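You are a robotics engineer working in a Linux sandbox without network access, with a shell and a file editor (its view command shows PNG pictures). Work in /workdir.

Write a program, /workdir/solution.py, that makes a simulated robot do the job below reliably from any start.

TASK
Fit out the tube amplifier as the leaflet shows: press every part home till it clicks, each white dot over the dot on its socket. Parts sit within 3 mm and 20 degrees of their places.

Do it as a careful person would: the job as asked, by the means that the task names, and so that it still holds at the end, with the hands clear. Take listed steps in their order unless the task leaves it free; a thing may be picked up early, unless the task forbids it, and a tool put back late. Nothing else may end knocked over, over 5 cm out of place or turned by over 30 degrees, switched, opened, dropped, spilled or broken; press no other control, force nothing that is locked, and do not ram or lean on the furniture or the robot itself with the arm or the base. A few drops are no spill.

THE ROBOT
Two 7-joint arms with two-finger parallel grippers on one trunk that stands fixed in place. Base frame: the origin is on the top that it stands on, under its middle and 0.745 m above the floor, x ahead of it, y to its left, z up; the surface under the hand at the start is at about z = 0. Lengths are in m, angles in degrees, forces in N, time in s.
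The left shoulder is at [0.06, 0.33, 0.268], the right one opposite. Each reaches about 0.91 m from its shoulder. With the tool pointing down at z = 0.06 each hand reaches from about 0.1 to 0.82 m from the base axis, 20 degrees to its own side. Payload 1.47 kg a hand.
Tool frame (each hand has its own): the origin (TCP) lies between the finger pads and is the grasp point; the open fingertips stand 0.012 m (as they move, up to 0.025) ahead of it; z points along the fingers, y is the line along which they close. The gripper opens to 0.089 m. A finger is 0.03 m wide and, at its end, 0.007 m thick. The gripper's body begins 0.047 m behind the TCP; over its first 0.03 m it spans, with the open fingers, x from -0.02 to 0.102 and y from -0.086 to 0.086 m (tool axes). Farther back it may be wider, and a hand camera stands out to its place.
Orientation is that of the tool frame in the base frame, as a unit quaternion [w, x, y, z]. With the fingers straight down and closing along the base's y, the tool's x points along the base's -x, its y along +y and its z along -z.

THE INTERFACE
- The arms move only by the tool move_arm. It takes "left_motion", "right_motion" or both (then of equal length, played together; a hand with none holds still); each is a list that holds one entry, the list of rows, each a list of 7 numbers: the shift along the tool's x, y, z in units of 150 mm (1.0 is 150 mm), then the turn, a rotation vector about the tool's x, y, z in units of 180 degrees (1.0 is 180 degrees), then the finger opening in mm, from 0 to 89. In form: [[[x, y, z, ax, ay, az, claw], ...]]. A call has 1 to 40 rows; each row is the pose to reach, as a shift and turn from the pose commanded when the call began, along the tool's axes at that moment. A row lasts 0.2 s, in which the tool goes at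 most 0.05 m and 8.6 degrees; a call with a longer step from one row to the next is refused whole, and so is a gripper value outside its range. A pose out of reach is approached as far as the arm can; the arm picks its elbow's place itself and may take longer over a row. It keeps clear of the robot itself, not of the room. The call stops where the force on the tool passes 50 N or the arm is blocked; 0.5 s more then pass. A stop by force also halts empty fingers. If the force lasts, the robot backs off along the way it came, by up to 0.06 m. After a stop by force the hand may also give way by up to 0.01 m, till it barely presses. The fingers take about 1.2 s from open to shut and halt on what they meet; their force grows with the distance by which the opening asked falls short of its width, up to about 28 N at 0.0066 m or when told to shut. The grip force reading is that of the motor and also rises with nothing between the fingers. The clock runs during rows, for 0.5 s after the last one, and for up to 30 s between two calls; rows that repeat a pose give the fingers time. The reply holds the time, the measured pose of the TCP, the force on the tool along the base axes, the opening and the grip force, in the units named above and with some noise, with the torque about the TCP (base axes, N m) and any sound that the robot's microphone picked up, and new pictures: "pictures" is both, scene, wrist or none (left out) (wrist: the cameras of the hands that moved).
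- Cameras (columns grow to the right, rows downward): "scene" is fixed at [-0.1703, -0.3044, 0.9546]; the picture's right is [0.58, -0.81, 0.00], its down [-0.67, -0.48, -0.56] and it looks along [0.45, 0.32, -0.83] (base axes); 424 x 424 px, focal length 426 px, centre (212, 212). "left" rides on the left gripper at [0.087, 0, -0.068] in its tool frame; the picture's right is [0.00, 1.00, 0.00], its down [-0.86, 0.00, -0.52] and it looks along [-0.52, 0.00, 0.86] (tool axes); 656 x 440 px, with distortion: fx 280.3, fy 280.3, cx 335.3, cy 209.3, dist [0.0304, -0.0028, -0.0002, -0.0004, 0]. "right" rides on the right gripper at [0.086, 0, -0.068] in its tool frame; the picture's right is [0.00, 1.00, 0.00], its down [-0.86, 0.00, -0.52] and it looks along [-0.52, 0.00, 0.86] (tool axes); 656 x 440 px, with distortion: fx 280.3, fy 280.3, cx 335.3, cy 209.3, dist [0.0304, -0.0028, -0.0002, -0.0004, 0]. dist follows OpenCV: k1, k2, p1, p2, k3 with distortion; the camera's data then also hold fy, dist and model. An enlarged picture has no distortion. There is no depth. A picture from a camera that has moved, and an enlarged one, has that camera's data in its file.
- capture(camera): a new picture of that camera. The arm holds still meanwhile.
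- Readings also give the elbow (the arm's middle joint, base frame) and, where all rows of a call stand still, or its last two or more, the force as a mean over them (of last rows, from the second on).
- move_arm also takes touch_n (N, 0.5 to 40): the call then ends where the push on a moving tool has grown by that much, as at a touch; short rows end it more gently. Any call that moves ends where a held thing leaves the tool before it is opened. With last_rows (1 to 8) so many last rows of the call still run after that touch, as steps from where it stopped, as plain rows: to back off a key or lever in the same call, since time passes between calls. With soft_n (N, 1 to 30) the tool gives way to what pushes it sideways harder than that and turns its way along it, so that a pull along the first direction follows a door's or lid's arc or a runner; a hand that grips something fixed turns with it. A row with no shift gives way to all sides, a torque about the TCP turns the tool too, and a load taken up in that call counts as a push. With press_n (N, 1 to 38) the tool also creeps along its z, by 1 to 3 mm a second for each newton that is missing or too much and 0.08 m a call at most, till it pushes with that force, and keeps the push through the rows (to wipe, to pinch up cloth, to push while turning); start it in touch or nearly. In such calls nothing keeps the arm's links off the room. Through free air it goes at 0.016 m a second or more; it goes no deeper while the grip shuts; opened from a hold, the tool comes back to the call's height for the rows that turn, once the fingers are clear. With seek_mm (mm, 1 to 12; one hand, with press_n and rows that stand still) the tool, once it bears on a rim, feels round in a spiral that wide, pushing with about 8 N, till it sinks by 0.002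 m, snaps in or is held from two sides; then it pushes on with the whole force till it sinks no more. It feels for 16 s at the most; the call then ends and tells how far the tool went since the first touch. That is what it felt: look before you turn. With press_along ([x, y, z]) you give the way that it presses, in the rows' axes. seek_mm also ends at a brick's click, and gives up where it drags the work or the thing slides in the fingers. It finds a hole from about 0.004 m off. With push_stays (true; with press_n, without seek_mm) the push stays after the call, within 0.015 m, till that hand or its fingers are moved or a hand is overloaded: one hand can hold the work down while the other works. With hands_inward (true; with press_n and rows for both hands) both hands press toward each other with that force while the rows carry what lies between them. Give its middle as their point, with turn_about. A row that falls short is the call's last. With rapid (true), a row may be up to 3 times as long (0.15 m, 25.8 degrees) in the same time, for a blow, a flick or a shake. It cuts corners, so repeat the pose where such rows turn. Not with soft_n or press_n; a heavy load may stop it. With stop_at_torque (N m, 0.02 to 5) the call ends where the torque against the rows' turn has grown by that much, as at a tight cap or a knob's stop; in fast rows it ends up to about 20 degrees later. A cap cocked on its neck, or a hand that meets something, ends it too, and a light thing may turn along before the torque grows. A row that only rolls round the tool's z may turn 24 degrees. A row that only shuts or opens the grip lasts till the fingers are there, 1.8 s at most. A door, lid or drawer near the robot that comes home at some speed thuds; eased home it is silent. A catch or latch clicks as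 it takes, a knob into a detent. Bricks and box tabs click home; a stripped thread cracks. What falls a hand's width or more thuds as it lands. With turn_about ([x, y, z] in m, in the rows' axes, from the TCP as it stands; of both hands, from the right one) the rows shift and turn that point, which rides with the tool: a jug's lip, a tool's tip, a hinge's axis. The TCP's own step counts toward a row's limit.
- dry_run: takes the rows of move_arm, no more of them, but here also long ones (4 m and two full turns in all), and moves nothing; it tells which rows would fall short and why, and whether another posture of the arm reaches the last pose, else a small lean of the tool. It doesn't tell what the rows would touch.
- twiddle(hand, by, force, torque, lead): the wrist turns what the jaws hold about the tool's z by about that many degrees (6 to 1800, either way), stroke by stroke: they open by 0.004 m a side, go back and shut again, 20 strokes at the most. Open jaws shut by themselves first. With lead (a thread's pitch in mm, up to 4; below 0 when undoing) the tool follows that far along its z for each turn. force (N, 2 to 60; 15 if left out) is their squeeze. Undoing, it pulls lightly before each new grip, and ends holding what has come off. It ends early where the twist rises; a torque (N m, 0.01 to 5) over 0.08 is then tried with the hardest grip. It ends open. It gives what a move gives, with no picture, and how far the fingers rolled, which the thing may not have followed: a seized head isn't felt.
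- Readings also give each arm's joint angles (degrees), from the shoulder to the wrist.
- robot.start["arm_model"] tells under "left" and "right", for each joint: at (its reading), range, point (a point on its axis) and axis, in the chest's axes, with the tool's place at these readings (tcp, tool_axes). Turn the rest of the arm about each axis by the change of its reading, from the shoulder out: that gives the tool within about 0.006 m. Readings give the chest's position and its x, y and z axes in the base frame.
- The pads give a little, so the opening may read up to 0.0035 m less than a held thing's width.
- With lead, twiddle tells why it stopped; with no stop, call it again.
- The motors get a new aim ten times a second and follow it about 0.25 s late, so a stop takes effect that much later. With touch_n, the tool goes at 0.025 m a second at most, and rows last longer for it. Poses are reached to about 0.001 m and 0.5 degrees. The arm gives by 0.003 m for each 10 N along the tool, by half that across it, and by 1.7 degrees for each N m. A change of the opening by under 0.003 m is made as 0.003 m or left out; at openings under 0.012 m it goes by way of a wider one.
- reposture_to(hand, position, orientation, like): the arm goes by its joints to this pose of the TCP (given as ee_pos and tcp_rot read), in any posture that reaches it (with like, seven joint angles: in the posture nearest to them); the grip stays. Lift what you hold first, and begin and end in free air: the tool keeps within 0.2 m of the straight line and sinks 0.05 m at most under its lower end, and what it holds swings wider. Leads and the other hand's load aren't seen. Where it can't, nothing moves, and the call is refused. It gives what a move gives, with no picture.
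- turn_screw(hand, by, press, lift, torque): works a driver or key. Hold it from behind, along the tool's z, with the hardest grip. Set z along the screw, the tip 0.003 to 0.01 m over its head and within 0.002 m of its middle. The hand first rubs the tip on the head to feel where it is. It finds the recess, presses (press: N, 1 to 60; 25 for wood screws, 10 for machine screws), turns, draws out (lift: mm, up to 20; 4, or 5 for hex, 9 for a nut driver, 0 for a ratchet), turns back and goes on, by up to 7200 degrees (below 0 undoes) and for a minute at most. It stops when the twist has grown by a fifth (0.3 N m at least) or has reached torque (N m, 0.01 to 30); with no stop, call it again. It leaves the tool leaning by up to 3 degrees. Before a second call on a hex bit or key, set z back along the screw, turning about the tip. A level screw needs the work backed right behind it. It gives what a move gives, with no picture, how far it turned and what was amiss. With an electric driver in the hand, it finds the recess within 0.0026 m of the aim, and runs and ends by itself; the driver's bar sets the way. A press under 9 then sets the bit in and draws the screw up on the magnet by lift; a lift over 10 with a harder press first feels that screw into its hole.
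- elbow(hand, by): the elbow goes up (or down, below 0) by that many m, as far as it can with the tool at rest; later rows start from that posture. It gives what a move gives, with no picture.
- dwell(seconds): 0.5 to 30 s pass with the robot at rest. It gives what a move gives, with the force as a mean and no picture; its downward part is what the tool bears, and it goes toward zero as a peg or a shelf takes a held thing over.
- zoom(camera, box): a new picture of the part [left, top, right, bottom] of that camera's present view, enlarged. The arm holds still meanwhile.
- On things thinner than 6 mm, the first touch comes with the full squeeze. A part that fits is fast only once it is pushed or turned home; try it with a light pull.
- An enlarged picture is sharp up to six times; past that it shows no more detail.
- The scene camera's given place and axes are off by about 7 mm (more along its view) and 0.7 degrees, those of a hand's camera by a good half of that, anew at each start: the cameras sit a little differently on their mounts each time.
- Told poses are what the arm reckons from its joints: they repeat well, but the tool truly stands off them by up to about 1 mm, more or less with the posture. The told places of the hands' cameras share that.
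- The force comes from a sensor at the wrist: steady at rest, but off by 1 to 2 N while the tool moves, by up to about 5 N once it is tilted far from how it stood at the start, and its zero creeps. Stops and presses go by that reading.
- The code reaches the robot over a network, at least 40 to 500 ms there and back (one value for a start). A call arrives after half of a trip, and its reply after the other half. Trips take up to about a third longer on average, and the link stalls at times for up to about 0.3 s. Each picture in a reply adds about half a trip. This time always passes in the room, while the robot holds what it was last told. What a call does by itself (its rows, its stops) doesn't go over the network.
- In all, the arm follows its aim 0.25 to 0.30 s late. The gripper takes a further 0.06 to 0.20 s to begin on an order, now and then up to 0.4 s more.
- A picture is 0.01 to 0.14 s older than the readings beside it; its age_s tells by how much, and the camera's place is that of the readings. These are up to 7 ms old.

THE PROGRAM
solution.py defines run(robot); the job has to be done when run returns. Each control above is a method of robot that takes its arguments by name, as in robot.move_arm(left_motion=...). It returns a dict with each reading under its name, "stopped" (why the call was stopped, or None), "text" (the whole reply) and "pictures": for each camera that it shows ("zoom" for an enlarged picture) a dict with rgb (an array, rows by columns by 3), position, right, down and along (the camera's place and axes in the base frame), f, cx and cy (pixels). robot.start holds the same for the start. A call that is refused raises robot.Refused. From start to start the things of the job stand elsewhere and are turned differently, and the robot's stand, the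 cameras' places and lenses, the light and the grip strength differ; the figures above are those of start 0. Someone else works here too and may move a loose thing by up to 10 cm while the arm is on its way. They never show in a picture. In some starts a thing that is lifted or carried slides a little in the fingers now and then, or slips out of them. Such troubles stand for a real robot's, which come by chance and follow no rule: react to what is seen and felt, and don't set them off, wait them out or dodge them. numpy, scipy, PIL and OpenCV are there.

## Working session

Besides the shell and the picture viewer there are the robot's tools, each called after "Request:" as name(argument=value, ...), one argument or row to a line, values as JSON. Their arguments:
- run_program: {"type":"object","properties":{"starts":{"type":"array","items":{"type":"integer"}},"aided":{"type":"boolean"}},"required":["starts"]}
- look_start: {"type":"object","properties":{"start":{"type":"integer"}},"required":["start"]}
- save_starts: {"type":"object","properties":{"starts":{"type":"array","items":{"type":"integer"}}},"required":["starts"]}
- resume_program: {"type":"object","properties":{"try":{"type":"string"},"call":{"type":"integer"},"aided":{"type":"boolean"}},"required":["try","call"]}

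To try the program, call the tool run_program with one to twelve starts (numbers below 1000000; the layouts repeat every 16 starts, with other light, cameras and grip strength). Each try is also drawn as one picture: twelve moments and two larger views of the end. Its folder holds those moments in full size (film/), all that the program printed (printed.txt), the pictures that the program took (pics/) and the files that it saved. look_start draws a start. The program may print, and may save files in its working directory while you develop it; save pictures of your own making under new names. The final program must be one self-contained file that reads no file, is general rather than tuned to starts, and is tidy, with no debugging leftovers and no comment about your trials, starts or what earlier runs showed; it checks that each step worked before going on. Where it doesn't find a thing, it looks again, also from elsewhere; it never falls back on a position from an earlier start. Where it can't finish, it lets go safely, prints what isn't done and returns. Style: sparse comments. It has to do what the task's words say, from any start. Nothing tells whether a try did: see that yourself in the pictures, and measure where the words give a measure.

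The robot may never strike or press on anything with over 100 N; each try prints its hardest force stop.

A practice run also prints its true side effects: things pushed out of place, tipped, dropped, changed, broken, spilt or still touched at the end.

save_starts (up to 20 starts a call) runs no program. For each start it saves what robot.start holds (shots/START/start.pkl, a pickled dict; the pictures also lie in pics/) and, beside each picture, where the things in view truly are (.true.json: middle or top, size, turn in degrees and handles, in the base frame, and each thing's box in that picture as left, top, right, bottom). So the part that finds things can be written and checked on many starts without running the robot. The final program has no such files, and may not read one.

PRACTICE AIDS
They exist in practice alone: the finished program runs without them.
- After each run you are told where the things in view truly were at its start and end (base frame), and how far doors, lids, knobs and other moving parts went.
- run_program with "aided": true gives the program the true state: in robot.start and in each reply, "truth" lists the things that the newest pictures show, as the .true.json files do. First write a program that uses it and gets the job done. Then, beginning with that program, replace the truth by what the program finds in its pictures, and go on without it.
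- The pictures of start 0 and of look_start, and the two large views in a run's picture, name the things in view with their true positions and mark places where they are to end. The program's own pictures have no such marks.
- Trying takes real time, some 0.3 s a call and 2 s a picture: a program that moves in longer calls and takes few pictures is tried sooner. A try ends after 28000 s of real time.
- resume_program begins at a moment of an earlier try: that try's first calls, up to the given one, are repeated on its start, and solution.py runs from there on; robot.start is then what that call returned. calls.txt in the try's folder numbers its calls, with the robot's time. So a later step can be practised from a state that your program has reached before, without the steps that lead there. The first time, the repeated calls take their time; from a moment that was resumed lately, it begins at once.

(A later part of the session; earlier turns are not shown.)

```bash
cd /workdir; cat src/d_sight.py
```

```text
# ---------------------------------------------------------------- sight

class Net:
    """A small U-Net. For every second pixel it gives the odds of each label, the way to the middle of the part
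    that shows there, and how far up that part it is (-1 at the foot, 1 at the top)."""

    def __init__(self):
        data, self.layers = lzma.decompress(base64.b85decode("".join(WEIGHTS.split()))), []
        while data:
            taps, fed, made = data[:3]
            numbers = np.frombuffer(data, np.float32, 1 + made, 3)
            weights = np.frombuffer(data, np.int8, taps * fed * made, 3 + numbers.nbytes)
            self.layers.append((weights.reshape(taps, fed, made).astype(np.float32) * numbers[0], numbers[1:]))
            data = data[3 + numbers.nbytes + weights.nbytes:]

    @staticmethod
    def convolve(x, layer):
        (weights, bias), (high, wide, deep) = layer, x.shape
        if len(weights) == 1:
            return (x.reshape(-1, deep) @ weights[0] + bias).reshape(high, wide, -1)
        flat = np.pad(x, ((1, 2), (1, 1), (0, 0))).reshape(-1, deep)
        y = np.tile(bias, (high * (wide + 2), 1))
        for first in range(0, len(y), 512):
            block = y[first:first + 512]
            for tap, w in enumerate(weights):
                at = first + tap // 3 * (wide + 2) + tap % 3
                block += flat[at:at + len(block)] @ w
        return y.reshape(high, wide + 2, -1)[:, :wide]

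    def __call__(self, rgb):
        high, wide = rgb.shape[:2]
        x = np.pad(np.sqrt(rgb.astype(np.float32)) / 4 - np.float32(2.6),
                   ((0, -high % 32), (0, -wide % 32), (0, 0)), "reflect")
        layers, skips = iter(self.layers), []
        for depth in (1, 1, 2, 1, 1):
            h, w = x.shape[0] // 2, x.shape[1] // 2
            x = x.reshape(h, 2, w, 2, -1).transpose(0, 2, 1, 3, 4).reshape(h, w, -1)
            x = np.maximum(self.convolve(x, next(layers)), 0)
            for _ in range(depth):
                x = np.maximum(x + self.convolve(x, next(layers)), 0)
            skips.append(x)
        for skip in skips[-2::-1]:
            x = np.maximum(skip + self.convolve(x, next(layers)).repeat(2, 0).repeat(2, 1), 0)
            x = np.maximum(x + self.convolve(x, next(layers)), 0)
        out = self.convolve(x, next(layers))[:high // 2, :wide // 2]
        odds = np.exp(np.maximum(out[..., :-3] - out[..., :-3].max(-1, keepdims=True), -30))
        return odds / odds.sum(-1, keepdims=True), 16 * out[..., -3:-1], np.clip(out[..., -1], -1, 1)


@dataclass(eq=False)
class Spot:
    """A part as it shows in one picture."""
    view: View
    odds: np.ndarray
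    middle: np.ndarray
    worth: float


@functools.lru_cache(None)
def network():
    return Net()


def study(view):
    """Label the picture and gather the pixels that point to the same middle into spots."""
    odds, ways, heights = network()(view.rgb)
    view.odds, view.spots = np.round(255 * np.dstack([odds, heights / 2 + 0.5])).astype(np.uint8), []
    rows, columns = np.nonzero(odds[..., FINGER + 1:].sum(-1) > 0.6)
    pixels = 2 * np.c_[columns, rows] + 0.5
    middles = np.clip(pixels + ways[rows, columns], 0, view.size - 1)
    cells, votes = tuple((middles[:, ::-1] // 2).astype(int).T), np.zeros(odds.shape[:2], np.float32)
    np.add.at(votes, cells, 1)
    groups = cv2.connectedComponents(np.uint8(cv2.GaussianBlur(votes, (0, 0), 1.5) > 0.9))[1][cells]
    for group in np.unique(groups[groups > 0]):
        mine = groups == group
        worth = min(1.0, mine.sum() / 50) * (1 if view.inside(pixels[mine], 3).all() else 0.4)
        view.spots.append(Spot(view, odds[rows[mine], columns[mine], FINGER + 1:].mean(0), middles[mine].mean(0), worth))
    return view


def odds_at(view, pixels):
    return sample(view.odds, (pixels - 0.5) / 2) / np.float32(255)


FREE, RESTING, PINCHED = "free", "resting", "pinched"


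@dataclass(eq=False)
class Thing:
    """Shapes at a pose. Fixtures only slide and turn on the table. A part is free to lie any way, rests at a known
    tilt, or is pinched between the pads about as its pose in the tool frame says."""
    shapes: list
    pose: Pose
    keyed: bool = False  # its x is known to point at its dot
    bond: str = FREE
    matched: int = 0
    seen: int = 0
    misfit: float = 0.0

    @property
    def kind(self):
        return self.shapes[0] if isinstance(self.shapes[0], Kind) else None

    @property
    def middle(self):
        return self.pose.apply(Z * self.kind.length / 2) if self.kind else self.pose.p

    @property
    def ends(self):
        return self.pose.apply([[0, 0, 0], [0, 0, self.kind.length]])

    @property
    def support(self):
        return self.matched / (self.seen + 1)

    @property
    def merit(self):
        return self.matched * self.support ** 2

    @property
    def tilt(self):
        return angle(self.pose.axis, Z)

    def distance(self, points):
        return np.min([shape.distance(self.pose.local(points)) for shape in self.shapes], 0)

    def freedom(self):
        """The shifts and turns about its middle that a fit may make, each scaled by how far it may be off."""
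        if not self.kind:
            return np.eye(6)[:, [0, 1, 5]] * [0.005, 0.005, 0.03]
        if self.bond != PINCHED:
            return block_diag(0.005 * np.eye(3), 0.25 * (self.pose.R[:, :2] if self.bond == FREE else Z[:, None]))
        turns = np.array([unit(cross(self.pose.axis, Y)) * 0.012, Y * 0.018])
        shifts = [self.pose.axis * 0.003, Y * 0.0002, turns[0] * 0.035]
        return np.block([[np.array(shifts), np.zeros((3, 3))], [np.cross(turns, self.middle - Z * 0.012), turns]]).T

    def invert(self):
        self.pose = along(self.ends[1], -self.pose.axis)

    def nudge(self, twist):
        R, middle = rodrigues(twist[3:]), self.middle
        self.pose = Pose(middle + twist[:3] + R @ (self.pose.p - middle), R @ self.pose.R)


def meeting(origins, directions):
    """The point nearest to all the given rays."""
    across = np.array([np.eye(3) - np.outer(unit(d), unit(d)) for d in directions])
    return np.linalg.solve(across.sum(0) + 1e-9 * np.eye(3), np.einsum("nij,nj->i", across, origins))


def find_parts(views):
    """Parts that show in at least two of the pictures."""
    spots = [spot for view in views for spot in view.spots]
    if not spots:
        return []
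    eyes = np.array([spot.view.pose.p for spot in spots])
    rays = np.array([unit(spot.view.rays(spot.middle)) for spot in spots])
    odds = np.array([spot.odds for spot in spots])
    owner = np.array([views.index(spot.view) for spot in spots])
    worth = np.array([spot.worth for spot in spots])
    alike, guesses = odds @ odds.T > 0.15, []
    for i, j in zip(*np.nonzero(np.triu(alike) & (owner[:, None] != owner) & (rays @ rays.T < 0.99))):
        point = meeting(eyes[[i, j]], rays[[i, j]])
        miss = np.linalg.norm(np.cross(point - eyes, rays), axis=1)
        if max(miss[i], miss[j]) < 0.01 and -0.03 < point[2] < 0.15:
            guesses.append(worth * (alike[i] & alike[j]) * np.clip(1 - (miss / 0.016) ** 2, 0, None))
    parts, guesses = [], np.array(guesses).reshape(-1, len(spots))
    while len(guesses) and guesses.sum(1).max() > 0.8:
        votes = guesses[guesses.sum(1).argmax()].copy()
        guesses[:, votes > 0] = 0
        group = [max(np.nonzero(owner == k)[0], key=votes.__getitem__) for k in set(owner[votes > 0])]
        if len(group) > 1:
            parts.append(part_from([spots[i] for i in group], votes[group]))
    return parts


def likeness(kind, middles, axes, views):
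    """How well a part at each of these places would explain the pictures; 1 for a perfect side view."""
    heights = np.linspace(0.05, 0.95, 10) * kind.length
    radii, total = kind.radius_at(heights), 0.0
    for view in views:
        toward = view.pose.p - middles
        facing = np.sum(toward * axes, 1, keepdims=True) / np.linalg.norm(toward, axis=-1, keepdims=True)
        aside = np.cross(axes, toward + 1e-6)
        aside /= np.linalg.norm(aside, axis=1, keepdims=True)
        front = np.cross(aside, axes)
        flank = [(s, r * (np.sqrt(1 - k * k) * front + k * aside)) for s, r in zip(heights, radii) for k in (-0.7, 0, 0.7)]
        end = np.where(facing > 0, kind.length, 0), np.where(facing > 0, radii[-1], radii[0])
        face = [(end[0], 0.6 * end[1] * way) for way in (front, -front, aside, -aside)]
        up = np.array([s / kind.length + 0 * facing for s, _ in flank + face])
        pixels = view.project(middles + (up - 0.5) * kind.length * axes + np.array([out for _, out in flank + face]))
        area = np.array([np.sqrt(np.abs(1 - facing[:, 0] ** 2)) / 30] * 30
                        + [np.abs(facing[:, 0]) * kind.radius * 0.4 / kind.length] * 4)
        odds = odds_at(view, pixels)
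        match = odds[..., FINGER + 1:-1].sum(-1) * 0.3 + odds[..., kind.label] * 0.7
        score = match * (1 - np.abs(odds[..., -1] - up[..., 0])) - odds[..., :DECK].sum(-1)
        total = total + np.sum(score * area * view.inside(pixels), 0)
    return total / len(views)


def part_from(spots, weights):
    """The kind and lie of part that best explains the spots."""
    views = [spots[i].view for i in np.argsort(-weights)[:5]]
    middle = meeting([spot.view.pose.p for spot in spots], [spot.view.rays(spot.middle) for spot in spots])
    kind = KINDS[int(np.argmax(weights @ [spot.odds for spot in spots]))]
    rise = np.linspace(-1, 1, 500)
    axes = np.array([np.sqrt(1 - z * z) * level(137.508 * i) + z * Z for i, z in enumerate(rise)])
    axis = axes[likeness(kind, middle + 0 * axes, axes, views).argmax()]
    depth = unit(sum(unit(view.pose.p - middle) for view in views))
    middles = np.array([middle + slide * kind.length * axis + nearer * depth
                        for slide in np.linspace(-0.3, 0.3, 13) for nearer in np.linspace(-0.018, 0.018, 7)])
    middle = middles[likeness(kind, middles, axis + 0 * middles, views).argmax()]
    return centred(kind, middle, axis)


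def centred(kind, middle, axis, bond=FREE):
    return Thing([kind], along(middle - axis * kind.length / 2, axis), bond=bond)


def squat_lie(part, views):
    """A squat part plainly shows one end to the sky, or else it lies on its side, as suits its outline best."""
    kind, middle = part.kind, part.middle
    views = sorted((view for view in views if view.inside(view.project(middle), 10)),
                   key=lambda view: np.linalg.norm(view.pose.p - middle))[:4] or views
    axes = np.array([Z, -Z] + [level(way) for way in range(0, 360, 30)])
    scores = likeness(kind, middle + 0 * axes, axes, views)
    if scores[:2].max() > 1.3 * scores[2:].max():
        return part if angle(part.pose.axis, axes[scores.argmax()]) < 50 else centred(kind, middle, axes[scores.argmax()])
    guesses = [centred(kind, middle, axis, RESTING) for axis in axes[2:8]]
    fit(guesses, views, (6, 5, 4, 3))
    return min(guesses, key=lambda guess: guess.misfit / (guess.seen + 1))


def sense(part, views):
    """How much better the part explains the pictures than it would the other way round."""
    this, other = likeness(part.kind, np.array([part.middle] * 2), np.outer([1, -1], part.pose.axis), views)
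    return (this - other) * len(views)


def edges(thing, view, reach):
    """Outline points, their picture normals, how far off the labels change there, and how many points find no edge."""
    found, missed = [], 0
    steps = np.arange(-reach, reach + 0.5)
    for shape in thing.shapes:
        corners = view.pose.local(thing.pose.apply(shape.corners))
        if shape.label in (ROOM, COIL) or corners[:, 2].min() < 0.02:
            continue
        pixels = view.centre + view.f * corners[:, :2] / corners[:, 2:]
        if np.any(pixels.max(0) < 0) or np.any(pixels.min(0) > view.size):
            continue
        points, normals = outline(shape.meshes, thing.pose, view)
        points = thing.pose.apply(points)
        odds = odds_at(view, view.project(points)[:, None] + steps[:, None] * normals[:, None])
        own, ground = odds[..., shape.label], odds[..., :FINGER if thing.kind else min(shape.label, COIL)].sum(-1)
        lead, plain = own - ground, own + ground > 0.6
        crossing = (lead[:, :-1] > 0) & (lead[:, 1:] <= 0) & plain[:, :-1] & plain[:, 1:]
        offs = np.where(crossing, steps[:-1] + lead[:, :-1] / np.maximum(-np.diff(lead), 1e-6), np.inf)
        off = offs[np.arange(len(offs)), np.abs(offs).argmin(1)]
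        missed += np.sum(plain.all(1) & (np.abs(off) > 2.5))
        found.append(np.c_[points, normals, off][np.isfinite(off)])
    found = np.vstack(found + [np.zeros((0, 6))])
    return found[:, :3], found[:, 3:5], found[:, 5], missed


def fit(things, views, reaches=(8, 5, 3, 3), slack=None):
    """Move the things till their outlines lie on the labels' edges.

    With slack (shift, turn) each hand's camera may also move on its mount; those moves are returned."""
    hands = sorted({view.hand for view in views}) if slack else []
    trims, loose = {hand: Pose() for hand in hands}, np.repeat(slack or (0, 0), 3)
    starts = np.cumsum([0] + [thing.freedom().shape[1] for thing in things] + [6] * len(hands))
    moved = np.zeros(starts[-1])
    for reach in reaches:
        H, g = np.eye(len(moved)), -moved
        for k, thing in enumerate(things):
            thing.matched = thing.seen = thing.misfit = 0
            for view in views:
                points, normals, off, missed = edges(thing, view, reach)
                thing.matched += np.sum(np.abs(off) <= 2.5)
                thing.seen += np.sum(np.abs(off) <= 2.5) + missed
                thing.misfit += np.sum(np.minimum(off ** 2, 9)) + 9 * missed
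                c = view.pose.local(points)
                slope = view.f / c[:, 2:] * np.c_[normals, -np.sum(normals * c[:, :2], 1) / c[:, 2]]
                pull = slope @ view.pose.R.T
                J = np.c_[pull, np.cross(points - thing.middle, pull)] @ thing.freedom()
                at = np.arange(starts[k], starts[k + 1])
                if slack:
                    J = np.c_[J, -np.c_[slope, np.cross(c, slope)] * loose]
                    at = np.r_[at, starts[len(things) + hands.index(view.hand)] + np.arange(6)]
                weight = (0.5 if thing.kind else 0.2) / (1 + (off / (0.4 * reach)) ** 2)
                H[np.ix_(at, at)] += J.T @ (weight[:, None] * J)
                g[at] += J.T @ (weight * off)
        step = np.linalg.solve(H, g)
        moved += step
        steps = np.split(step, starts[1:-1])
        for thing, mine in zip(things, steps):
            thing.nudge(thing.freedom() @ mine)
        for hand, mine in zip(hands, steps[len(things):]):
            change = Pose(mine[:3] * loose[:3], rodrigues(mine[3:] * loose[3:]))
            trims[hand] = trims[hand] @ change
            for view in views:
                view.pose = view.pose @ change if view.hand == hand else view.pose
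    return trims


def locate(shapes, views, yaws, taken=()):
    """The pose at which a plan of the shapes best matches the labels, laid out on the table."""
    cell = 0.005
    grid = np.stack(np.meshgrid(np.arange(0, 0.8, cell), np.arange(-0.75, 0.85, cell), [0.0]), -1)[:, :, 0]
    free = np.ones(grid.shape[:2], bool)
    for thing in taken:
        free &= thing.shapes[0].distance(thing.pose.local(grid + Z * 0.005)) > 0
    labels = sorted({shape.label for shape in shapes} - {ROOM})
    maps = []
    for label in labels:
        height = np.median([shape.corners[:, 2].max() for shape in shapes if shape.label == label])
        total, count = np.zeros((2,) + grid.shape[:2], np.float32)
        for view in views:
            pixels = view.project(grid + Z * height)
            seen = view.inside(pixels) & free
            odds = odds_at(view, pixels[seen])
            total[seen] += odds[:, label]
            count[seen] += odds[:, :FINGER].sum(1)
        maps.append(total / (count + 0.3))
    best = -np.inf, None
    for yaw in yaws:
        R, plan = turn(Z, yaw), np.zeros((97, 97), np.uint8)
        for shape in shapes:
            hull = cv2.convexHull((((np.vstack(shape.meshes) @ R.T)[:, :2] / cell + 48) * 16).astype(np.int32))
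            cv2.fillConvexPoly(plan, hull, shape.label, shift=4)
        around = cv2.dilate(plan, np.ones((9, 9), np.uint8)) > 0
        score = sum(cv2.filter2D(odds, -1, np.float32((plan == label) - 0.5 * (around & (plan != label))),
                                 borderType=cv2.BORDER_CONSTANT) for label, odds in zip(labels, maps))
        _, most, _, (column, row) = cv2.minMaxLoc(score)
        if most > best[0]:
            best = most, Pose(grid[row, column], R)
    return best[1]


def best_of(things, views):
    fit(things, views, (14, 8, 5))
    return max(things, key=lambda thing: thing.merit)


def refind(held, views):
    """The part as it now sits in the fingers: much as it was taken, unless it has plainly swung or slid.

    The views are trued up on it."""
    slides = [np.array([x, 0, z]) for x, z in itertools.product(np.arange(-0.024, 0.025, 0.004), repeat=2)]
    swung = [Pose(R=turn(Y, degrees)) @ held.pose for degrees in range(-60, 61, 6)]
    poses = [pose.shifted(slide) for pose in swung for slide in slides]
    feet, axes = np.array([(pose.p, pose.axis) for pose in poses]).swapaxes(0, 1)
    best = likeness(held.kind, feet + axes * held.kind.length / 2, axes, views).argmax()
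    stayed, slid = replace(held, bond=PINCHED), replace(held, pose=poses[best], bond=FREE)
    fit([slid], views, (10, 8))
    slid.bond = PINCHED
    for guess in stayed, slid:
        fit([guess], [copy.copy(view) for view in views], (8, 5, 3), slack=(0.0006, 0.0015))
    found = slid if slid.merit > 1.4 * stayed.merit + 10 else stayed
    if sense(found, views) < -0.25:
        found.invert()
    fit([found], views, (5, 3, 3), slack=(0.0006, 0.0015))
    return found


def find_fixtures(views):
    """The chassis, the two boards and the leaflet."""
    found = [Thing(CHASSIS, locate(CHASSIS, views, range(0, 360, 5)))]
    for _ in range(2):
        plank = locate([PLANK], views, range(0, 90, 5), found)
        found.append(best_of([Thing(board, plank.rolled(90 * quarter))
                              for board in (TUBE_BOARD, SMALL_BOARD) for quarter in range(4)], views))
    foot = locate(LEAFLET_FOOT, views, range(-130, -49, 4))
    found.append(best_of([Thing(LEAFLET, foot @ Pose(X * shift)) for shift in np.arange(-0.2, 0.21, 0.025)], views))
    return found


def find_dot(part, views):
    """The turn about the part's axis at which its white dot lies, and how clearly it shows.

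    Glare comes in stripes and keeps its place while the part rolls; the dot is round and shows whenever it faces us."""
    bearings, marks = np.arange(0, 360, 3), []
    outward = np.array([level(bearing) for bearing in bearings])
    band = part.pose.apply(np.array([0.0155 * outward + Z * (part.kind.dot + 0.0008 * row) for row in range(-15, 16)]))
    for view in views:
        toward = view.pose.p - band[15]
        facing = np.sum(outward @ part.pose.R.T * toward, 1) / np.linalg.norm(toward, axis=1)
        white = cv2.blur(np.tile(sample(view.rgb, view.project(band)).min(-1), 3).astype(np.float32), (5, 5))
        around = [np.roll(white, step, (0, 1)) / 2 + np.roll(white, np.negative(step), (0, 1)) / 2
                  for step in ((7, 0), (5, 5), (0, 7), (-5, 5))]
        mark = (white - np.max(around, 0))[9:22, len(bearings):-len(bearings)].max(0)
        marks.append(np.where(facing > 0.4, mark, np.nan))
    score = np.nan_to_num(np.fmin.reduce(marks))
    off = np.abs(wrap(bearings - bearings[score.argmax()]))
    weights = np.clip(score - 0.4 * score.max(), 0, None) * (off < 20)
    return heading(weights @ outward), score.max() - max(score[off > 25].max(), 0)
```

```bash
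cd /workdir; sed -n 1,340p src/g_job.py
```

```text
# ---------------------------------------------------------------- the job

class Job:
    def __init__(self, robot):
        self.robot, self.ear = robot, Ear()
        self.hands = [Hand(robot, name, self.ear) for name in ("left", "right")]
        self.bench = Bench(self.hands)
        self.random = np.random.default_rng(0)
        self.misses, self.bumps, self.snags, self.sweeps = [], [], 0, 0
        self.stale, self.wary = True, False

    def other(self, hand):
        return self.hands[hand.side > 0]

    def obstacles(self, hand, without=None):
        other = self.other(hand)
        carried = [Thing(other.held.shapes, other.tool @ other.held.pose)] if other.held else []
        return [t for t in self.bench.things() if t is not without] + [gripper_at(other.tool, other.width)] + carried

    # ---- getting about

    def travel(self, hand, goal, opening=None):
        """Up, across and down to the goal, by the lowest way that is clear."""
        chain, clutter = hand.chain, Clutter(self.obstacles(hand))
        points, final = body(max(hand.width, opening or 0), hand.held), chain.solve(goal)
        hand.balked.append(goal)
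        detours = None, (0.32, 0, 0.5), (0.42, 0, 0.5), (0.3, 0.4, 1), (0.3, 0.4, 0)
        for detour, height in itertools.product(detours, (0.18, 0.23, 0.29)):
            up, over = (pose.shifted(Z * max(0, height - pose.apply(points)[:, 2].min())) for pose in (hand.aim, goal))
            postures = [chain.follow(q, [pose]) for q, pose in ((hand.q, up), (final, over))]
            if chain.strain(postures[1]) == np.inf or postures[0] is None:
                continue
            stops = [over]
            if detour:
                x, homeward, share = detour
                halfway = postures[0] + share * (postures[1] - postures[0])
                y = (1 - homeward) * (up.p + over.p)[1] / 2 + homeward * hand.base[1]
                stops.insert(0, Pose(np.array([x, y, max(up.p[2], over.p[2])]), chain.forward(halfway)[0].R))
                postures.insert(1, chain.converge(halfway, stops[0]))
                if chain.strain(postures[1]) == np.inf:
                    continue
            way = [chain.forward(q)[0] for a, b in zip(postures, postures[1:]) for q in np.linspace(a, b, 20)]
            room = clutter.clearance(points, [up, over], 0.03)
            if (clutter.clearance(points, way, 0.03) < room - 0.3 * abs(room) - 0.001
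                    or clutter.clearance(body(opening or hand.width, hand.held), between(over, goal, 0.015)) < 0):
                continue
            if up.gap(hand.aim)[0] > 0.003:
                hand.go(up)
            if all(hand.swing_to(stop, posture) for stop, posture in zip(stops, postures[1:])):
                if opening not in (None, hand.asked):
                    hand.jaws(opening)
                if over.gap(goal)[0] > 0:
                    hand.go(goal)
                hand.balked.pop()
                return
        raise Blocked(f"the {hand.name} hand has no clear way to its goal")

    def park(self, hand, work=None):
        """Put the hand aside. Its shoulder bulges to one side, which is turned away from work close to it."""
        way, out = 40, 0.37
        if work is not None and np.linalg.norm((work - hand.base)[:2]) < 0.24:
            toward = heading(work - hand.base) * hand.side
            way, out = min(toward + 38, 40) if toward > -50 else toward + 182, 0.43
        spot = hand.base + out * level(way * hand.side) + Z * 0.34
        if np.linalg.norm(hand.tool.p - spot) > 0.02:
            if np.linalg.norm((self.other(hand).tool.p - hand.base)[:2]) < 0.26 and hand.tool.p[2] > 0.3:
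                self.park(self.other(hand))
            yaws = way * hand.side + np.arange(-135, 136, 45)
            self.travel(hand, min((Pose(spot, pointing_down(yaw)) for yaw in yaws), key=hand.effort))

    def back_off(self):
        for hand in self.hands:
            if hand.tool.p[2] < 0.17:
                hand.feel(hand.aim.advanced(-0.03), 15, 0.005)

    # ---- looking

    def sweep(self):
        """Pictures of the whole table, from other places each time."""
        views, height = [], (0.35, 0.31, 0.39)[self.sweeps % 3]
        scatter = 0.035 if self.sweeps else 0.0
        self.sweeps += 1
        for hand in sorted(self.hands, key=lambda hand: hand.tool.p[1] * hand.side):
            self.park(self.other(hand))
            for x, y, side in ((0.30, 0.64, 60), (0.50, 0.58, 20), (0.50, 0.36, 0), (0.44, 0.14, 0), (0.36, -0.04, -45),
                               (0.25, 0.0, -90), (0.25, 0.18, -80), (0.28, 0.38, -30), (0.22, 0.54, 60)):
                eye = np.array([x, y * hand.side, height]) + self.random.uniform(-scatter, scatter, 3) * [1, 1, 0]
                with contextlib.suppress(Blocked):
                    self.travel(hand, hand.camera_at(eye, eye - Z, side * hand.side), None if hand.held else OPEN)
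                    views.append(hand.capture())
        return views

    def survey(self):
        """Find everything on the table, and true up the cameras on it. Looks a second time if a part is missing."""
        bench, views = self.bench, []
        for _ in range(2):
            views += self.sweep()
            bench.fixtures = find_fixtures(views)
            self.true_up(bench.fixtures, views, (16, 10, 6, 4))
            bench.loose = bench.parts_in(views)
            self.true_up(bench.fixtures + bench.loose, views, (5, 3, 3))
            for part in bench.loose:
                bench.rest(part)
            present = [part.kind for part in bench.loose + [hand.held for hand in self.hands if hand.held]]
            wanted = [seat.kind for seat in bench.seats if not seat.filled]
            if all(present.count(kind) >= wanted.count(kind) for kind in KINDS):
                break
        self.stale, self.wary = False, False

    def true_up(self, things, views, reaches):
        trims = fit(things, views, reaches, slack=(0.006, 0.012))
        for hand in self.hands:
            hand.trim = hand.trim @ trims.get(hand.name, Pose())

    def look(self, hand, part, earlier):
        """A picture of the part from a free side that adds to the earlier ones. It shows an end if those are much alike."""
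        clutter, target, axis, options = Clutter(self.obstacles(hand, part)), part.middle, part.pose.axis, []
        for way, side, aside in itertools.product(range(0, 360, 30), (0, 45, -45, 90, -90), (0.09, 0.14, 0.18)):
            eye = target * [1, 1, 0] + aside * level(way) + Z * max(0.255, target[2] + 0.21)
            endwise = max(0, 0.5 - abs(axis @ unit(eye - target)))
            cost = abs(side) / 150 + 7 * (aside - 0.09) + endwise * (1 if part.kind.pins else 4 + 2 * len(earlier))
            for view in earlier:
                apart = abs(wrap(way - heading(view.pose.p - target)))
                around = angle(*(cross(axis, place - target) for place in (eye, view.pose.p)))
                cost += (max(0, 130 - apart) / 80 + max(0, 30 - min(around, 180 - around)) / 15) / len(earlier) ** 2
                cost += np.inf if apart < 60 / len(earlier) else 0
            options.append((cost, (eye, hand.camera_at(eye, target, way + side))))

        def surcharge(option):
            eye, pose = option
            sights = np.linspace([target, *part.ends], eye, 30)[2:15]
            hidden = np.mean(clutter.distances(sights.reshape(-1, 3), 0.005).reshape(-1, 3).min(0) < 0.002)
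            cost = 2 * hidden + tightness(clutter.clearance(body(OPEN), [pose], 0.04) - 0.015, 0.025)
            return cost + hand.effort(pose, pose.shifted(Z * 0.04)) if cost < np.inf else cost

        choice = cheapest(options, surcharge)[1]
        if not choice:
            raise Setback(f"the {hand.name} hand cannot look at the {part.kind.name}")
        self.travel(hand, choice[1], OPEN)
        return hand.capture()

    def recheck(self, fixtures, views):
        """Follow small shifts of the fixtures. A big one calls for a survey, unless there has just been one."""
        for thing in fixtures:
            seen = replace(thing)
            fit([seen], views, (9, 5, 3, 3))
            if seen.support > 0.5:
                thing.pose = seen.pose
            elif seen.support < 0.35 and seen.seen > 150 and self.wary:
                raise Moved("the chassis or a board is not where it was")

    # ---- taking up and laying down

    def seat_stretch(self, hand, seat):
        return hand.stretch(self.bench.home(seat).apply(Z * seat.kind.reach))

    def serving(self, hand, kind):
        return min([self.seat_stretch(hand, seat) for seat in self.bench.vacant(kind)], default=0)

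    def choose_grip(self, hand, part, limit=20):
        """The best grip for that hand and its cost, given which hand would then press the part home."""
        serving = {CROWN: self.serving(hand, part.kind), WAIST: self.serving(self.other(hand), part.kind)}
        serving[SHIFT], efforts = min(serving.values()), {}

        def reach(grip):
            tool = part.pose @ grip.tool
            key = tuple(np.round(np.r_[tool.p / 0.02, 7 * tool.R.ravel()]))
            if key not in efforts:
                efforts[key] = hand.effort(tool.advanced(-0.06), tool, tool.shifted(Z * 0.2))
            return efforts[key] + serving[grip.use] + 3 * tool.kinship([miss for _, miss in self.misses], 0.008, 12)

        caution = 1 + min(2, sum(np.linalg.norm(bump - part.middle) < 0.04 for bump in self.bumps))
        return best_grip(part, [thing for thing in self.bench.things() if thing is not part], reach, caution, limit)

    def fetch(self, kind):
        """Take up the handiest loose part of that kind, with the hand that suits both the part and its seat."""
        bench, best, choice, self.snags = self.bench, 25, None, 0
        pairs = [(hand, part) for hand in self.hands for part in bench.loose if part.kind is kind]
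        for hand, part in sorted(pairs, key=lambda pair: pair[0].stretch(pair[1].middle)):
            cost = sum((1 + (who is hand) / 2) * (np.linalg.norm(tool.p - part.middle) < 0.07) for who, tool in self.misses)
            cost -= 3 * bench.on_chassis(part)
            cost += min(self.choose_grip(hand, part, best - cost)[0], 14 + hand.stretch(part.middle))
            if cost < best:
                best, choice = cost, (hand, part)
        if not choice:
            raise Moved(f"no loose {kind.name} is in sight")
        hand, part = choice
        self.misses.append((hand, Pose(part.middle)))
        self.park(self.other(hand), part.middle)
        views = [self.look(hand, part, [])]
        while len(views) < 2 or (len(views) < 4 and sense(part, views) < 0.35):
            views.append(self.look(hand, part, views))
            self.recheck(bench.fixtures[:3], views)
            bench.update(views, part.middle)
            there = {p: np.linalg.norm(p.middle - part.middle) for p in bench.loose if p.kind is kind}
            if min(there.values(), default=1) > 0.04:
                raise Setback(f"the {kind.name} is not where it was")
            part = min(there, key=there.get)
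        self.take(hand, part, views)
        self.misses = [miss for miss in self.misses if np.linalg.norm(miss[1].p - part.middle) > 0.07]

    def take(self, hand, part, views):
        cost, grip = self.choose_grip(hand, part)
        if cost > 9 and part.tilt > 60 and self.coax(hand, part):
            return
        if not grip:
            raise Setback(f"there is no room to grip the {part.kind.name}")
        self.misses.append((hand, part.pose @ grip.tool))
        self.travel(hand, (part.pose @ grip.tool).advanced(-0.055), grip.opening)
        last, seen = hand.capture(), replace(part)
        fit([seen], [last], (8, 4))
        if seen.support < 0.5 or np.linalg.norm(last.project(seen.middle) - last.project(part.middle)) > 7:
            raise Setback(f"the {part.kind.name} has moved")
        seen = replace(part)
        fit([seen], views + [last], (4, 3))
        part.pose = seen.pose if part.tilt > 45 else part.pose.shifted(seen.middle - part.middle)
        self.bench.rest(part)
        goal = part.pose @ grip.tool
        if not hand.feel(goal.advanced(-0.008), 5, 0.005) and hand.feel(goal, 4):
            hand.move(hand.aim.advanced(-0.001))
        if hand.tool.gap(goal)[0] > 0.0045:
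            self.bumps.append(part.middle)
            raise Setback(f"the fingers met something beside the {part.kind.name}")
        self.shut(hand, grip, part)
        self.bench.loose.remove(part)
        hand.feel(hand.aim.shifted(Z * 0.022), 15, 0.005)

    def coax(self, hand, part):
        """Roll a part that lies hemmed in toward more room, with the shut fingertips on top; tells whether it tried."""
        clutter, points = Clutter(self.obstacles(hand, part)), part.pose.apply(part.kind.surface)
        upper, across = points[points[:, 2] > part.middle[2]], unit(cross(Z, part.pose.axis))
        room = {side: clutter.distances(upper + 0.009 * side * across, 0.015).min() for side in (-1, 0, 1)}
        side = max(room, key=room.get)
        if room[side] < room[0] + 0.003:
            return False
        way, top = side * across, np.r_[part.middle[:2], points[:, 2].max() + fingertip(0)]

        def surcharge(start):
            poses = start, start.shifted(0.018 * way)
            return tightness(clutter.clearance(body(0), poses)) + hand.effort(start.shifted(Z * 0.06), *poses)

        starts = [Pose(top + 0.005 * way, pointing_down(heading(way) + yaw)) for yaw in (0, 180)]
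        start = cheapest([(0, start) for start in starts], surcharge)[1]
        if start:
            self.travel(hand, start.shifted(Z * 0.03), 0)
            if hand.feel(start.shifted(Z * 0.008), 4, 0.005) or hand.feel(start.shifted(-Z * 0.004), 3, 0.0015):
                hand.feel(hand.aim.shifted(0.018 * way - Z * 0.0015), 10)
                part.pose = part.pose.shifted(0.009 * way)
            hand.move(hand.aim.shifted(Z * 0.03), stride=0.015)
        return bool(start)

    def shut(self, hand, grip, part):
        """Shut the fingers on a part; they centre it between them."""
        hand.jaws(0)
        if abs(hand.width + 0.0005 - grip.width) > 0.0045:
            hand.jaws(grip.opening)
            raise Setback(f"the fingers did not close on the {part.kind.name} as they should")
        held = hand.tool.inverse() @ part.pose
        if abs(held.axis[1]) < 0.5:
            held = Pose(held.p * [1, 0, 1], rodrigues(swing(held.axis, held.axis * [1, 0, 1])) @ held.R)
        hand.held, hand.grip = replace(part, pose=held), replace(grip, width=hand.width)
        hand.sure, self.wary = not part.kind.waists, True

    def set_down(self, hand):
        """Put what the hand holds on a free spot: level if it is long, else as upright as the fingers allow."""
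        held, points, floor = hand.held, body(hand.width, hand.held), self.bench.floors()
        wanted = 90 if held.kind.waists and angle(held.pose.axis, -Z) > 40 else 0
        lean = min((turn(Y, a) for a in range(-40, 41)),
                   key=lambda R: abs(angle(DOWN @ R @ held.pose.axis, Z) - wanted) + 0.1 * angle(R[2], Z))
        square = np.array(list(itertools.product(np.linspace(-1, 1, 9), np.linspace(-1, 1, 7), [0])))
        self.park(self.other(hand))
        clutter, options = Clutter(self.obstacles(hand)), []
        ahead = {taker: self.serving(self.other(taker) if wanted else taker, held.kind) for taker in self.hands}
        spots = [np.array([x, y, 0]) for x in np.arange(0.2, 0.54, 0.02) for y in np.arange(-0.56, 0.62, 0.02)]
        spots = [(np.linalg.norm(spot - hand.aim.p) + 2 * abs(spot[0] - 0.33)
                  + min(ahead[taker] + 12 * max(0, abs(np.linalg.norm(spot - taker.base) - 0.38) - 0.13) for taker in ahead),
                  spot) for spot in spots if floor(spot[None]) is not None]
        for yaw, margin in itertools.product(range(0, 360, 30), (0.02, 0.006)):
            R = pointing_down(yaw) @ lean
            offset = np.r_[(R @ held.middle)[:2], (points @ R[2]).min()]
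            half = [held.kind.length / 2 if wanted else held.kind.radius + margin, held.kind.radius + margin, 0]
            patch = (square * half) @ turn(Z, heading(R @ held.pose.axis)).T
            cost = hand.aim.gap(Pose(hand.aim.p, R))[1] / 600 + 0.012 / margin
            options += [(cost + more, (spot, R, offset, patch)) for more, spot in spots]

        def goal_for(spot, R, offset, patch):
            height = floor(spot + patch)
            return None if height is None else Pose(spot + Z * height - offset, R)

        def surcharge(option):
            goal = goal_for(*option)
            if not goal or clutter.clearance(body(hand.width + 0.016), [goal.shifted(Z * 0.008)]) < 0.005:
                return np.inf
            return hand.effort(goal, goal.shifted(Z * 0.2))

        choice = cheapest(options, surcharge)[1]
        if not choice:
            raise Setback(f"there is no free spot for the {held.kind.name}")
        goal = goal_for(*choice)
        self.travel(hand, goal.shifted(Z * 0.025))
        if not hand.feel(goal.shifted(Z * 0.008), 4, 0.005):
            hand.feel(goal.shifted(-Z * 0.003), 2.5, 0.0015)
        self.bench.loose.append(Thing(held.shapes, hand.tool @ held.pose))
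        hand.let_go(0.016, Z * 0.05)

    # ---- between the hands

    def meeting_places(self, hand):
        """Part poses in the air, top toward the other hand and +x toward this one, with their costs."""
        for x, y, turned, tilt in itertools.product((0.32, 0.38), (0.06, 0.0), (0, 20, -20), (45, 35, 55)):
            toward = level(90 * hand.side + turned)
            cos, sin = level(tilt)[:2]
            yield (abs(turned) / 80 + abs(tilt - 45) / 50 + 2 * (x - 0.32) + 2 * (0.06 - y),
                   Pose(np.array([x, y * hand.side, 0.235]), frame(cos * Z - sin * toward, toward)))

    def pass_over(self, giver):
        """The other hand takes the part: by the crown if it is held by the waist, else by the waist."""
        taker, held, options = self.other(giver), giver.held, []
        giving, clutter = held.pose.inverse(), Clutter(self.bench.things())
        use, lower = (CROWN, giver) if giver.grip.use == WAIST else (WAIST, taker)
        for cost, grip in grips_beside(held.kind, use, giving, giver.width):
            if use == CROWN and held.keyed:
                cost += min(5, self.best_seat(taker, replace(held, pose=grip.tool.inverse()), grip.width)[0])
            bearing = heading(-(giving if use == CROWN else grip.tool).axis)
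            options += [(cost + more, (grip, place, place.rolled(-bearing))) for more, place in self.meeting_places(lower)]

        def surcharge(option):
            grip, _, pose = option
            poses = pose @ giving, (pose @ grip.tool).advanced(-0.07), pose @ grip.tool
            return (tightness(clutter.clearance(body(0.05), poses, 0.03) - 0.015, 0.015)
                    + giver.effort(poses[0]) + taker.effort(*poses[1:]))

        choice = cheapest(options, surcharge)[1]
        if not choice:
            return self.set_down(giver)
        grip, place, pose = choice
        goal = pose @ grip.tool
        self.park(taker)
```

```bash
cd /workdir; sed -n 341,640p src/g_job.py
```

```text
        self.travel(giver, pose @ giving)
        self.travel(taker, goal.advanced(-0.07), grip.opening)
        self.confirm(giver, [hand.capture().within(giver.tool) for hand in self.hands])
        try:
            if not taker.move(goal.advanced(-0.04)) or taker.feel(goal, 6, 0.005):
                raise Setback(f"the {taker.name} hand touched the {held.kind.name} too soon")
            self.shut(taker, grip, replace(held, pose=pose))
        except Setback:
            taker.move(goal.advanced(-0.07))
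            raise
        giver.let_go(0.02, 0.07 * (place.R[:, 0] if use == CROWN else place.axis))
        if use == CROWN:
            self.inspect(taker, place)

    def confirm(self, hand, views):
        """Check that a part still sits in the fingers as it was taken."""
        seen = refind(hand.held, views)
        if seen.support > 0.5 and np.linalg.norm(seen.ends - hand.held.ends, axis=1).max() > 0.005:
            hand.held = seen
            raise Setback(f"the {seen.kind.name} sits askew in the fingers")

    def inspect(self, hand, place=None):
        """Roll the part before the other camera, to learn just how it sits in the fingers and where its dot is."""
        viewer, held = self.other(hand), hand.held
        watching = Pose(np.array([0.085, 0, 0.022]), frame(-X, -Z))
        if place is None:
            plain = Pose(Z * (held.kind.reach + 0.02), DOWN)
            options = [(cost, (place, place.rolled(roll) @ plain))
                       for cost, place in self.meeting_places(viewer) for roll in range(0, 360, 90)]
            choice = cheapest(options, lambda option: hand.effort(option[1]) + viewer.effort(option[0] @ watching))[1]
            if not choice:
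                raise Setback(f"the {held.kind.name} cannot be shown to the other hand")
            place = choice[0]
            self.park(viewer)
            self.travel(hand, choice[1])
        self.travel(viewer, place @ watching, OPEN)
        wrist, views = np.degrees(hand.q[6]), []
        rolls = np.linspace(-145, 145, 6) if held.kind.dot else np.clip(wrist, -70, 70) + np.array([-80, 0, 80])
        for roll in rolls[::1 if wrist < 0 else -1] + self.random.uniform(-15, 15):
            hand.roll_to(roll)
            views.append(viewer.capture().within(hand.tool))
        self.measure(hand, views)

    def measure(self, hand, views):
        held = refind(hand.held, views)
        if held.support < 0.5:
            raise Setback(f"the {held.kind.name} does not show clearly in the fingers")
        hand.held = held
        if held.kind.dot:
            bearing, clarity = find_dot(held, views)
            if clarity < 15:
                raise Setback(f"the dot of the {held.kind.name} does not show")
            held.pose, held.keyed = held.pose.rolled(bearing), True
        hand.sure = True

    # ---- pressing home

    def best_seat(self, hand, held, width):
        """The cost, seat and turn at which the hand can best press home a part that it holds like that."""
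        bench, clutter = self.bench, Clutter(self.bench.things())
        if angle(held.pose.axis, -Z) > 12:
            return np.inf, None

        def surcharge(option):
            goal = bench.home(option[0]).rolled(option[1]) @ held.pose.inverse()
            way = [goal.shifted(Z * up) for up in (0.001, 0.012, 0.026, 0.044, 0.07)]
            cost = tightness(clutter.clearance(body(width + 0.008), way), 0.006)
            return cost + hand.effort(goal, way[-1], goal.shifted(-Z * 0.015)) if cost < np.inf else cost

        yaws = {yaw: abs(yaw) / 8 for yaw in (0, 4, -4, 8, -8)} if held.kind.dot else dict.fromkeys(range(0, 360, 10), 0)
        seats = {seat: seat.tries + 2 - self.seat_stretch(self.other(hand), seat) / 4 for seat in bench.vacant(held.kind)
                 if all(part.distance(bench.home(seat).apply(Z * 0.02)) > held.kind.radius for part in bench.loose)}
        return cheapest([(seats[seat] + yaws[yaw], (seat, yaw)) for seat in seats for yaw in yaws], surcharge)

    def insert(self, hand):
        kind, bench, ear = hand.held.kind, self.bench, self.ear
        choice = self.best_seat(hand, hand.held, hand.width)[1]
        if not choice:
            if self.wary and any(map(bench.on_chassis, bench.loose)):
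                raise Moved("something seems to lie on the chassis")
            self.snags += 2
            return self.pass_over(hand) if kind.waists and self.serving(hand, kind) < 6 else self.set_down(hand)
        (seat, yaw), clicks = choice, ear.clicks
        from_home = Pose().rolled(yaw) @ hand.held.pose.inverse()
        self.park(self.other(hand), bench.home(seat).p)
        self.take_aim(hand, bench.home(seat) @ from_home)
        goal = bench.home(seat) @ from_home
        self.travel(hand, goal.shifted(Z * (kind.hover - kind.home)))
        seat.tries, hand.sure = seat.tries + 1, False
        self.push(hand, seat, goal)
        clicked = ear.clicks > clicks
        if not clicked and kind is not SHIELD and not self.caught(hand):
            raise Setback(f"the {kind.name} is not in its socket")
        seat.hand, seat.grip = hand, replace(hand.grip, tool=bench.home(seat).inverse() @ hand.tool)
        seat.filled, seat.pressed, seat.clicked = True, clicked, clicked
        hand.let_go(0.008, Z * (kind.length - kind.reach + 0.025))

    def take_aim(self, hand, goal):
        """Find the chassis anew from over the goal, with the camera on opposite sides so that its error cancels."""
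        high, views = goal.shifted(Z * (0.18 - goal.apply(body(hand.width, hand.held))[:, 2].min())), []
        about = cheapest([(9 - abs(roll) / 20, high.rolled(roll)) for roll in (180, 150, -150, 120, -120)], hand.effort)[1]
        if about:
            with contextlib.suppress(Blocked):
                self.travel(hand, about)
                views.append(hand.capture())
        self.travel(hand, high)
        views.append(hand.capture())
        self.recheck([self.bench.chassis], views)

    def push(self, hand, seat, goal):
        """Feel about for the mouth of the socket, and press the part in."""
        kind, ear, clicks, free = seat.kind, self.ear, self.ear.clicks, hand.force
        lattice = [kind.play * 3 ** 0.5 * (i * level(0) + j * level(60)) for i in range(-3, 4) for j in range(-3, 4)]
        offsets = sorted((goal.R @ way * [1, 1, 0] for way in lattice if np.linalg.norm(way) < 0.003), key=np.linalg.norm)
        rim = kind.rim - kind.home
        clear, deep, first = rim + (0.008 if kind.waists else 0.003), rim / 2, True
        if hand.feel(goal.shifted(Z * clear), 5, 0.004):
            hand.move(hand.aim.shifted(Z * 0.006))
            raise Setback(f"the {kind.name} meets something over its socket")
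        while offsets:
            offset = offsets.pop(0)
            aim = goal.shifted(offset)
            hand.move(aim.shifted(Z * clear))
            aside = (hand.force - free) * [1, 1, 0]
            if np.linalg.norm(aside) > 1.2:
                offsets = [other for other in offsets if (other - offset) @ unit(aside) > 0.0003]
                continue
            entered = self.sink(hand, seat, aim, deep)
            over = hand.tool.p[2] - goal.p[2]
            if first and not entered and over < rim - 0.001:
                hand.ease()
                entered = self.caught(hand) and self.sink(hand, seat, aim, rim)
            if ear.pops and ear.clicks == clicks:
                back = aim if entered else goal
                hand.move(back.shifted(Z * over))
                hand.move(hand.aim)
                if ear.pops:
                    hand.feel(back.shifted(Z * (kind.hover - kind.home)), 8, 0.004)
                    raise Setback(f"a part has come loose at the {kind.name}")
            if entered:
                return hand.ease()
            clear, deep, first = max(rim + 0.003 if first else clear, over + 0.002), max(deep, over - 0.0035), False
            hand.move(aim.shifted(Z * clear))
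        raise Setback(f"the {kind.name} does not go into its socket")

    def sink(self, hand, seat, goal, deep):
        """Bear down on the socket, firmly once the part gives way or is less than deep over its goal; tells which."""
        kind, clicks, entered, touched = seat.kind, self.ear.clicks, False, None
        for push in hand.bear(goal.shifted(-Z * 0.005)):
            off, clicked = hand.tool.p - goal.p, self.ear.clicks > clicks
            if push > 2.5 and touched is None:
                touched, deep = off[2], max(deep, off[2] - (0.003 if kind.probe < 5 else 0.0015))
            entered |= clicked or off[2] < deep
            if not clicked and np.linalg.norm(off[:2]) > 0.004:
                hand.ease()
                hand.feel(hand.aim.shifted(Z * (kind.hover - kind.home)), 8, 0.004)
                raise Setback(f"the {kind.name} slides off its socket")
            if push > (3 if clicked else kind.firm if entered else kind.probe + seat.tries - 1):
                break
        return entered

    @staticmethod
    def caught(hand):
        """Whether the socket holds the part from both sides."""
        here = hand.aim
        for way in (1, -1):
            met = hand.feel(here.shifted(way * 0.006 * here.R[:, 1]), 3, 0.001)
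            hand.move(here)
            if not met:
                return False
        return True

    def thumb(self, seat):
        """Press on the top of a part that stands in its socket, with the shut fingertips, till something is heard."""
        hand, kind, ear, home = seat.hand, seat.kind, self.ear, self.bench.home(seat)
        top = Pose(home.apply(Z * (kind.length + fingertip(0))), frame(-Z, home.R @ seat.grip.tool.R[:, 0]))
        self.park(self.other(hand), home.p)
        self.travel(hand, top.shifted(Z * 0.022), 0)
        hand.feel(top.shifted(Z * 0.007), 4, 0.004)
        before = ear.clicks, len(ear.pops)
        for push in hand.bear(top.shifted(-Z * 0.005)):
            over, heard = hand.tool.p[2] - top.p[2], before != (ear.clicks, len(ear.pops))
            if push > (3 if heard else 2 * kind.probe if over > 0.7 * (kind.rim - kind.home) else 45):
                break
        hand.ease()
        hand.move(top.shifted(Z * 0.022), stride=0.015)
        if over < -0.005 and not heard:
            seat.filled = False
            raise Moved(f"the {kind.name} no longer stands in its socket")

    def pull_out(self, seat):
        """Take hold again of a part in its socket and pull; tells whether it came out, and is now in the hand."""
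        hand, kind, home = seat.hand, seat.kind, self.bench.home(seat)
        tool, clear = home @ seat.grip.tool, Z * (kind.length - kind.reach + 0.025)
        self.park(self.other(hand), home.p)
        self.travel(hand, tool.shifted(clear), seat.grip.width + 0.008)
        hand.feel(tool, 5, 0.004)
        self.shut(hand, seat.grip, Thing([kind], home))
        seat.filled = any(pull > 18 for pull in hand.bear(tool.shifted(Z * (kind.rim - kind.home + 0.003))))
        hand.ease()
        if seat.filled:
            hand.let_go(0.008, clear)
        else:
            hand.sure = False
            hand.feel(hand.aim.shifted(Z * (kind.hover - kind.rim)), 8, 0.004)
        return not seat.filled

    def press(self, seat):
        """Press home a part that has not clicked yet. One that still does not is taken out, to be put in afresh."""
        ear, clicks = self.ear, self.ear.clicks
        self.thumb(seat)
        seat.clicked, pops = ear.clicks > clicks, len(ear.pops)
        if not seat.clicked and seat.tries < 5 and self.pull_out(seat):
            del ear.pops[pops:]
            raise Setback(f"the {seat.kind.name} did not click")
        seat.pressed = True

    def mend(self):
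        """Press again on the parts around the place where one popped loose, till it clicks."""
        bench, pops, count = self.bench, self.ear.pops, len(self.ear.pops)
        uppermost = {seat.at: seat for seat in bench.seats if seat.filled}.values()
        for seat in sorted(uppermost, key=lambda seat: np.linalg.norm((bench.home(seat).p - pops[-1])[:2]))[:3]:
            if not seat.pressed and self.pull_out(seat):
                return
            self.thumb(seat)
            if len(pops) < count:
                return
        pops.pop()

    # ---- the whole

    def step(self, kind):
        hand = next((hand for hand in self.hands if hand.held), None)
        if self.stale:
            self.survey()
        elif not hand:
            # Putting on a shield can loosen the tube in it, so no shield is pressed home before all are on.
            if self.ear.pops:
                self.mend()
            elif self.bench.unpressed() and not (kind is SHIELD and self.bench.vacant(kind)):
                self.press(self.bench.unpressed()[0])
            else:
                self.fetch(kind)
        elif hand.grip.use == SHIFT or hand.held.kind is not kind or self.snags > 5 or self.ear.pops:
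            self.set_down(hand)
        elif hand.grip.use == WAIST:
            self.pass_over(hand)
        elif hand.sure:
            self.insert(hand)
        elif kind.waists:
            self.inspect(hand)
        else:
            self.set_down(hand)

    def persist(self, step, finished):
        """Repeat a step till the work is finished, backing off after each setback; tells whether it was."""
        patience, troubled = 45, False
        while not finished() and patience > 0:
            patience -= 6 if self.stale else 1
            try:
                if troubled:
                    self.back_off()
                troubled = False
                step()
            except (Setback, self.robot.Refused) as setback:
                print(f"Setback: {setback}")
                self.snags += 1
                self.stale |= isinstance(setback, Moved)
                troubled = True
        return finished()

    def fit_all(self, kind):
        def work_left():
            return 2 * len(self.bench.vacant(kind)) + len(self.bench.unpressed()) + len(self.ear.pops)

        while left := work_left():
            for hand in self.hands:
                hand.balked.clear()
            if not self.persist(lambda: self.step(kind), lambda: work_left() < left):
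                return

    def clear_hands(self):
        self.stale = False
        for hand in self.hands:
            self.persist(lambda: self.set_down(hand), lambda: not hand.held)
        for hand in sorted(self.hands, key=lambda hand: hand.tool.p[2]):
            with contextlib.suppress(Setback):
                self.park(hand)


def run(robot):
    job = Job(robot)
    for kind in KINDS:
        job.fit_all(kind)
    job.clear_hands()
    undone = [seat.kind.name for seat in job.bench.seats if not (seat.filled and seat.clicked)]
    print("Not pressed home: " + ", ".join(undone) if undone else "Every part is pressed home.")
```

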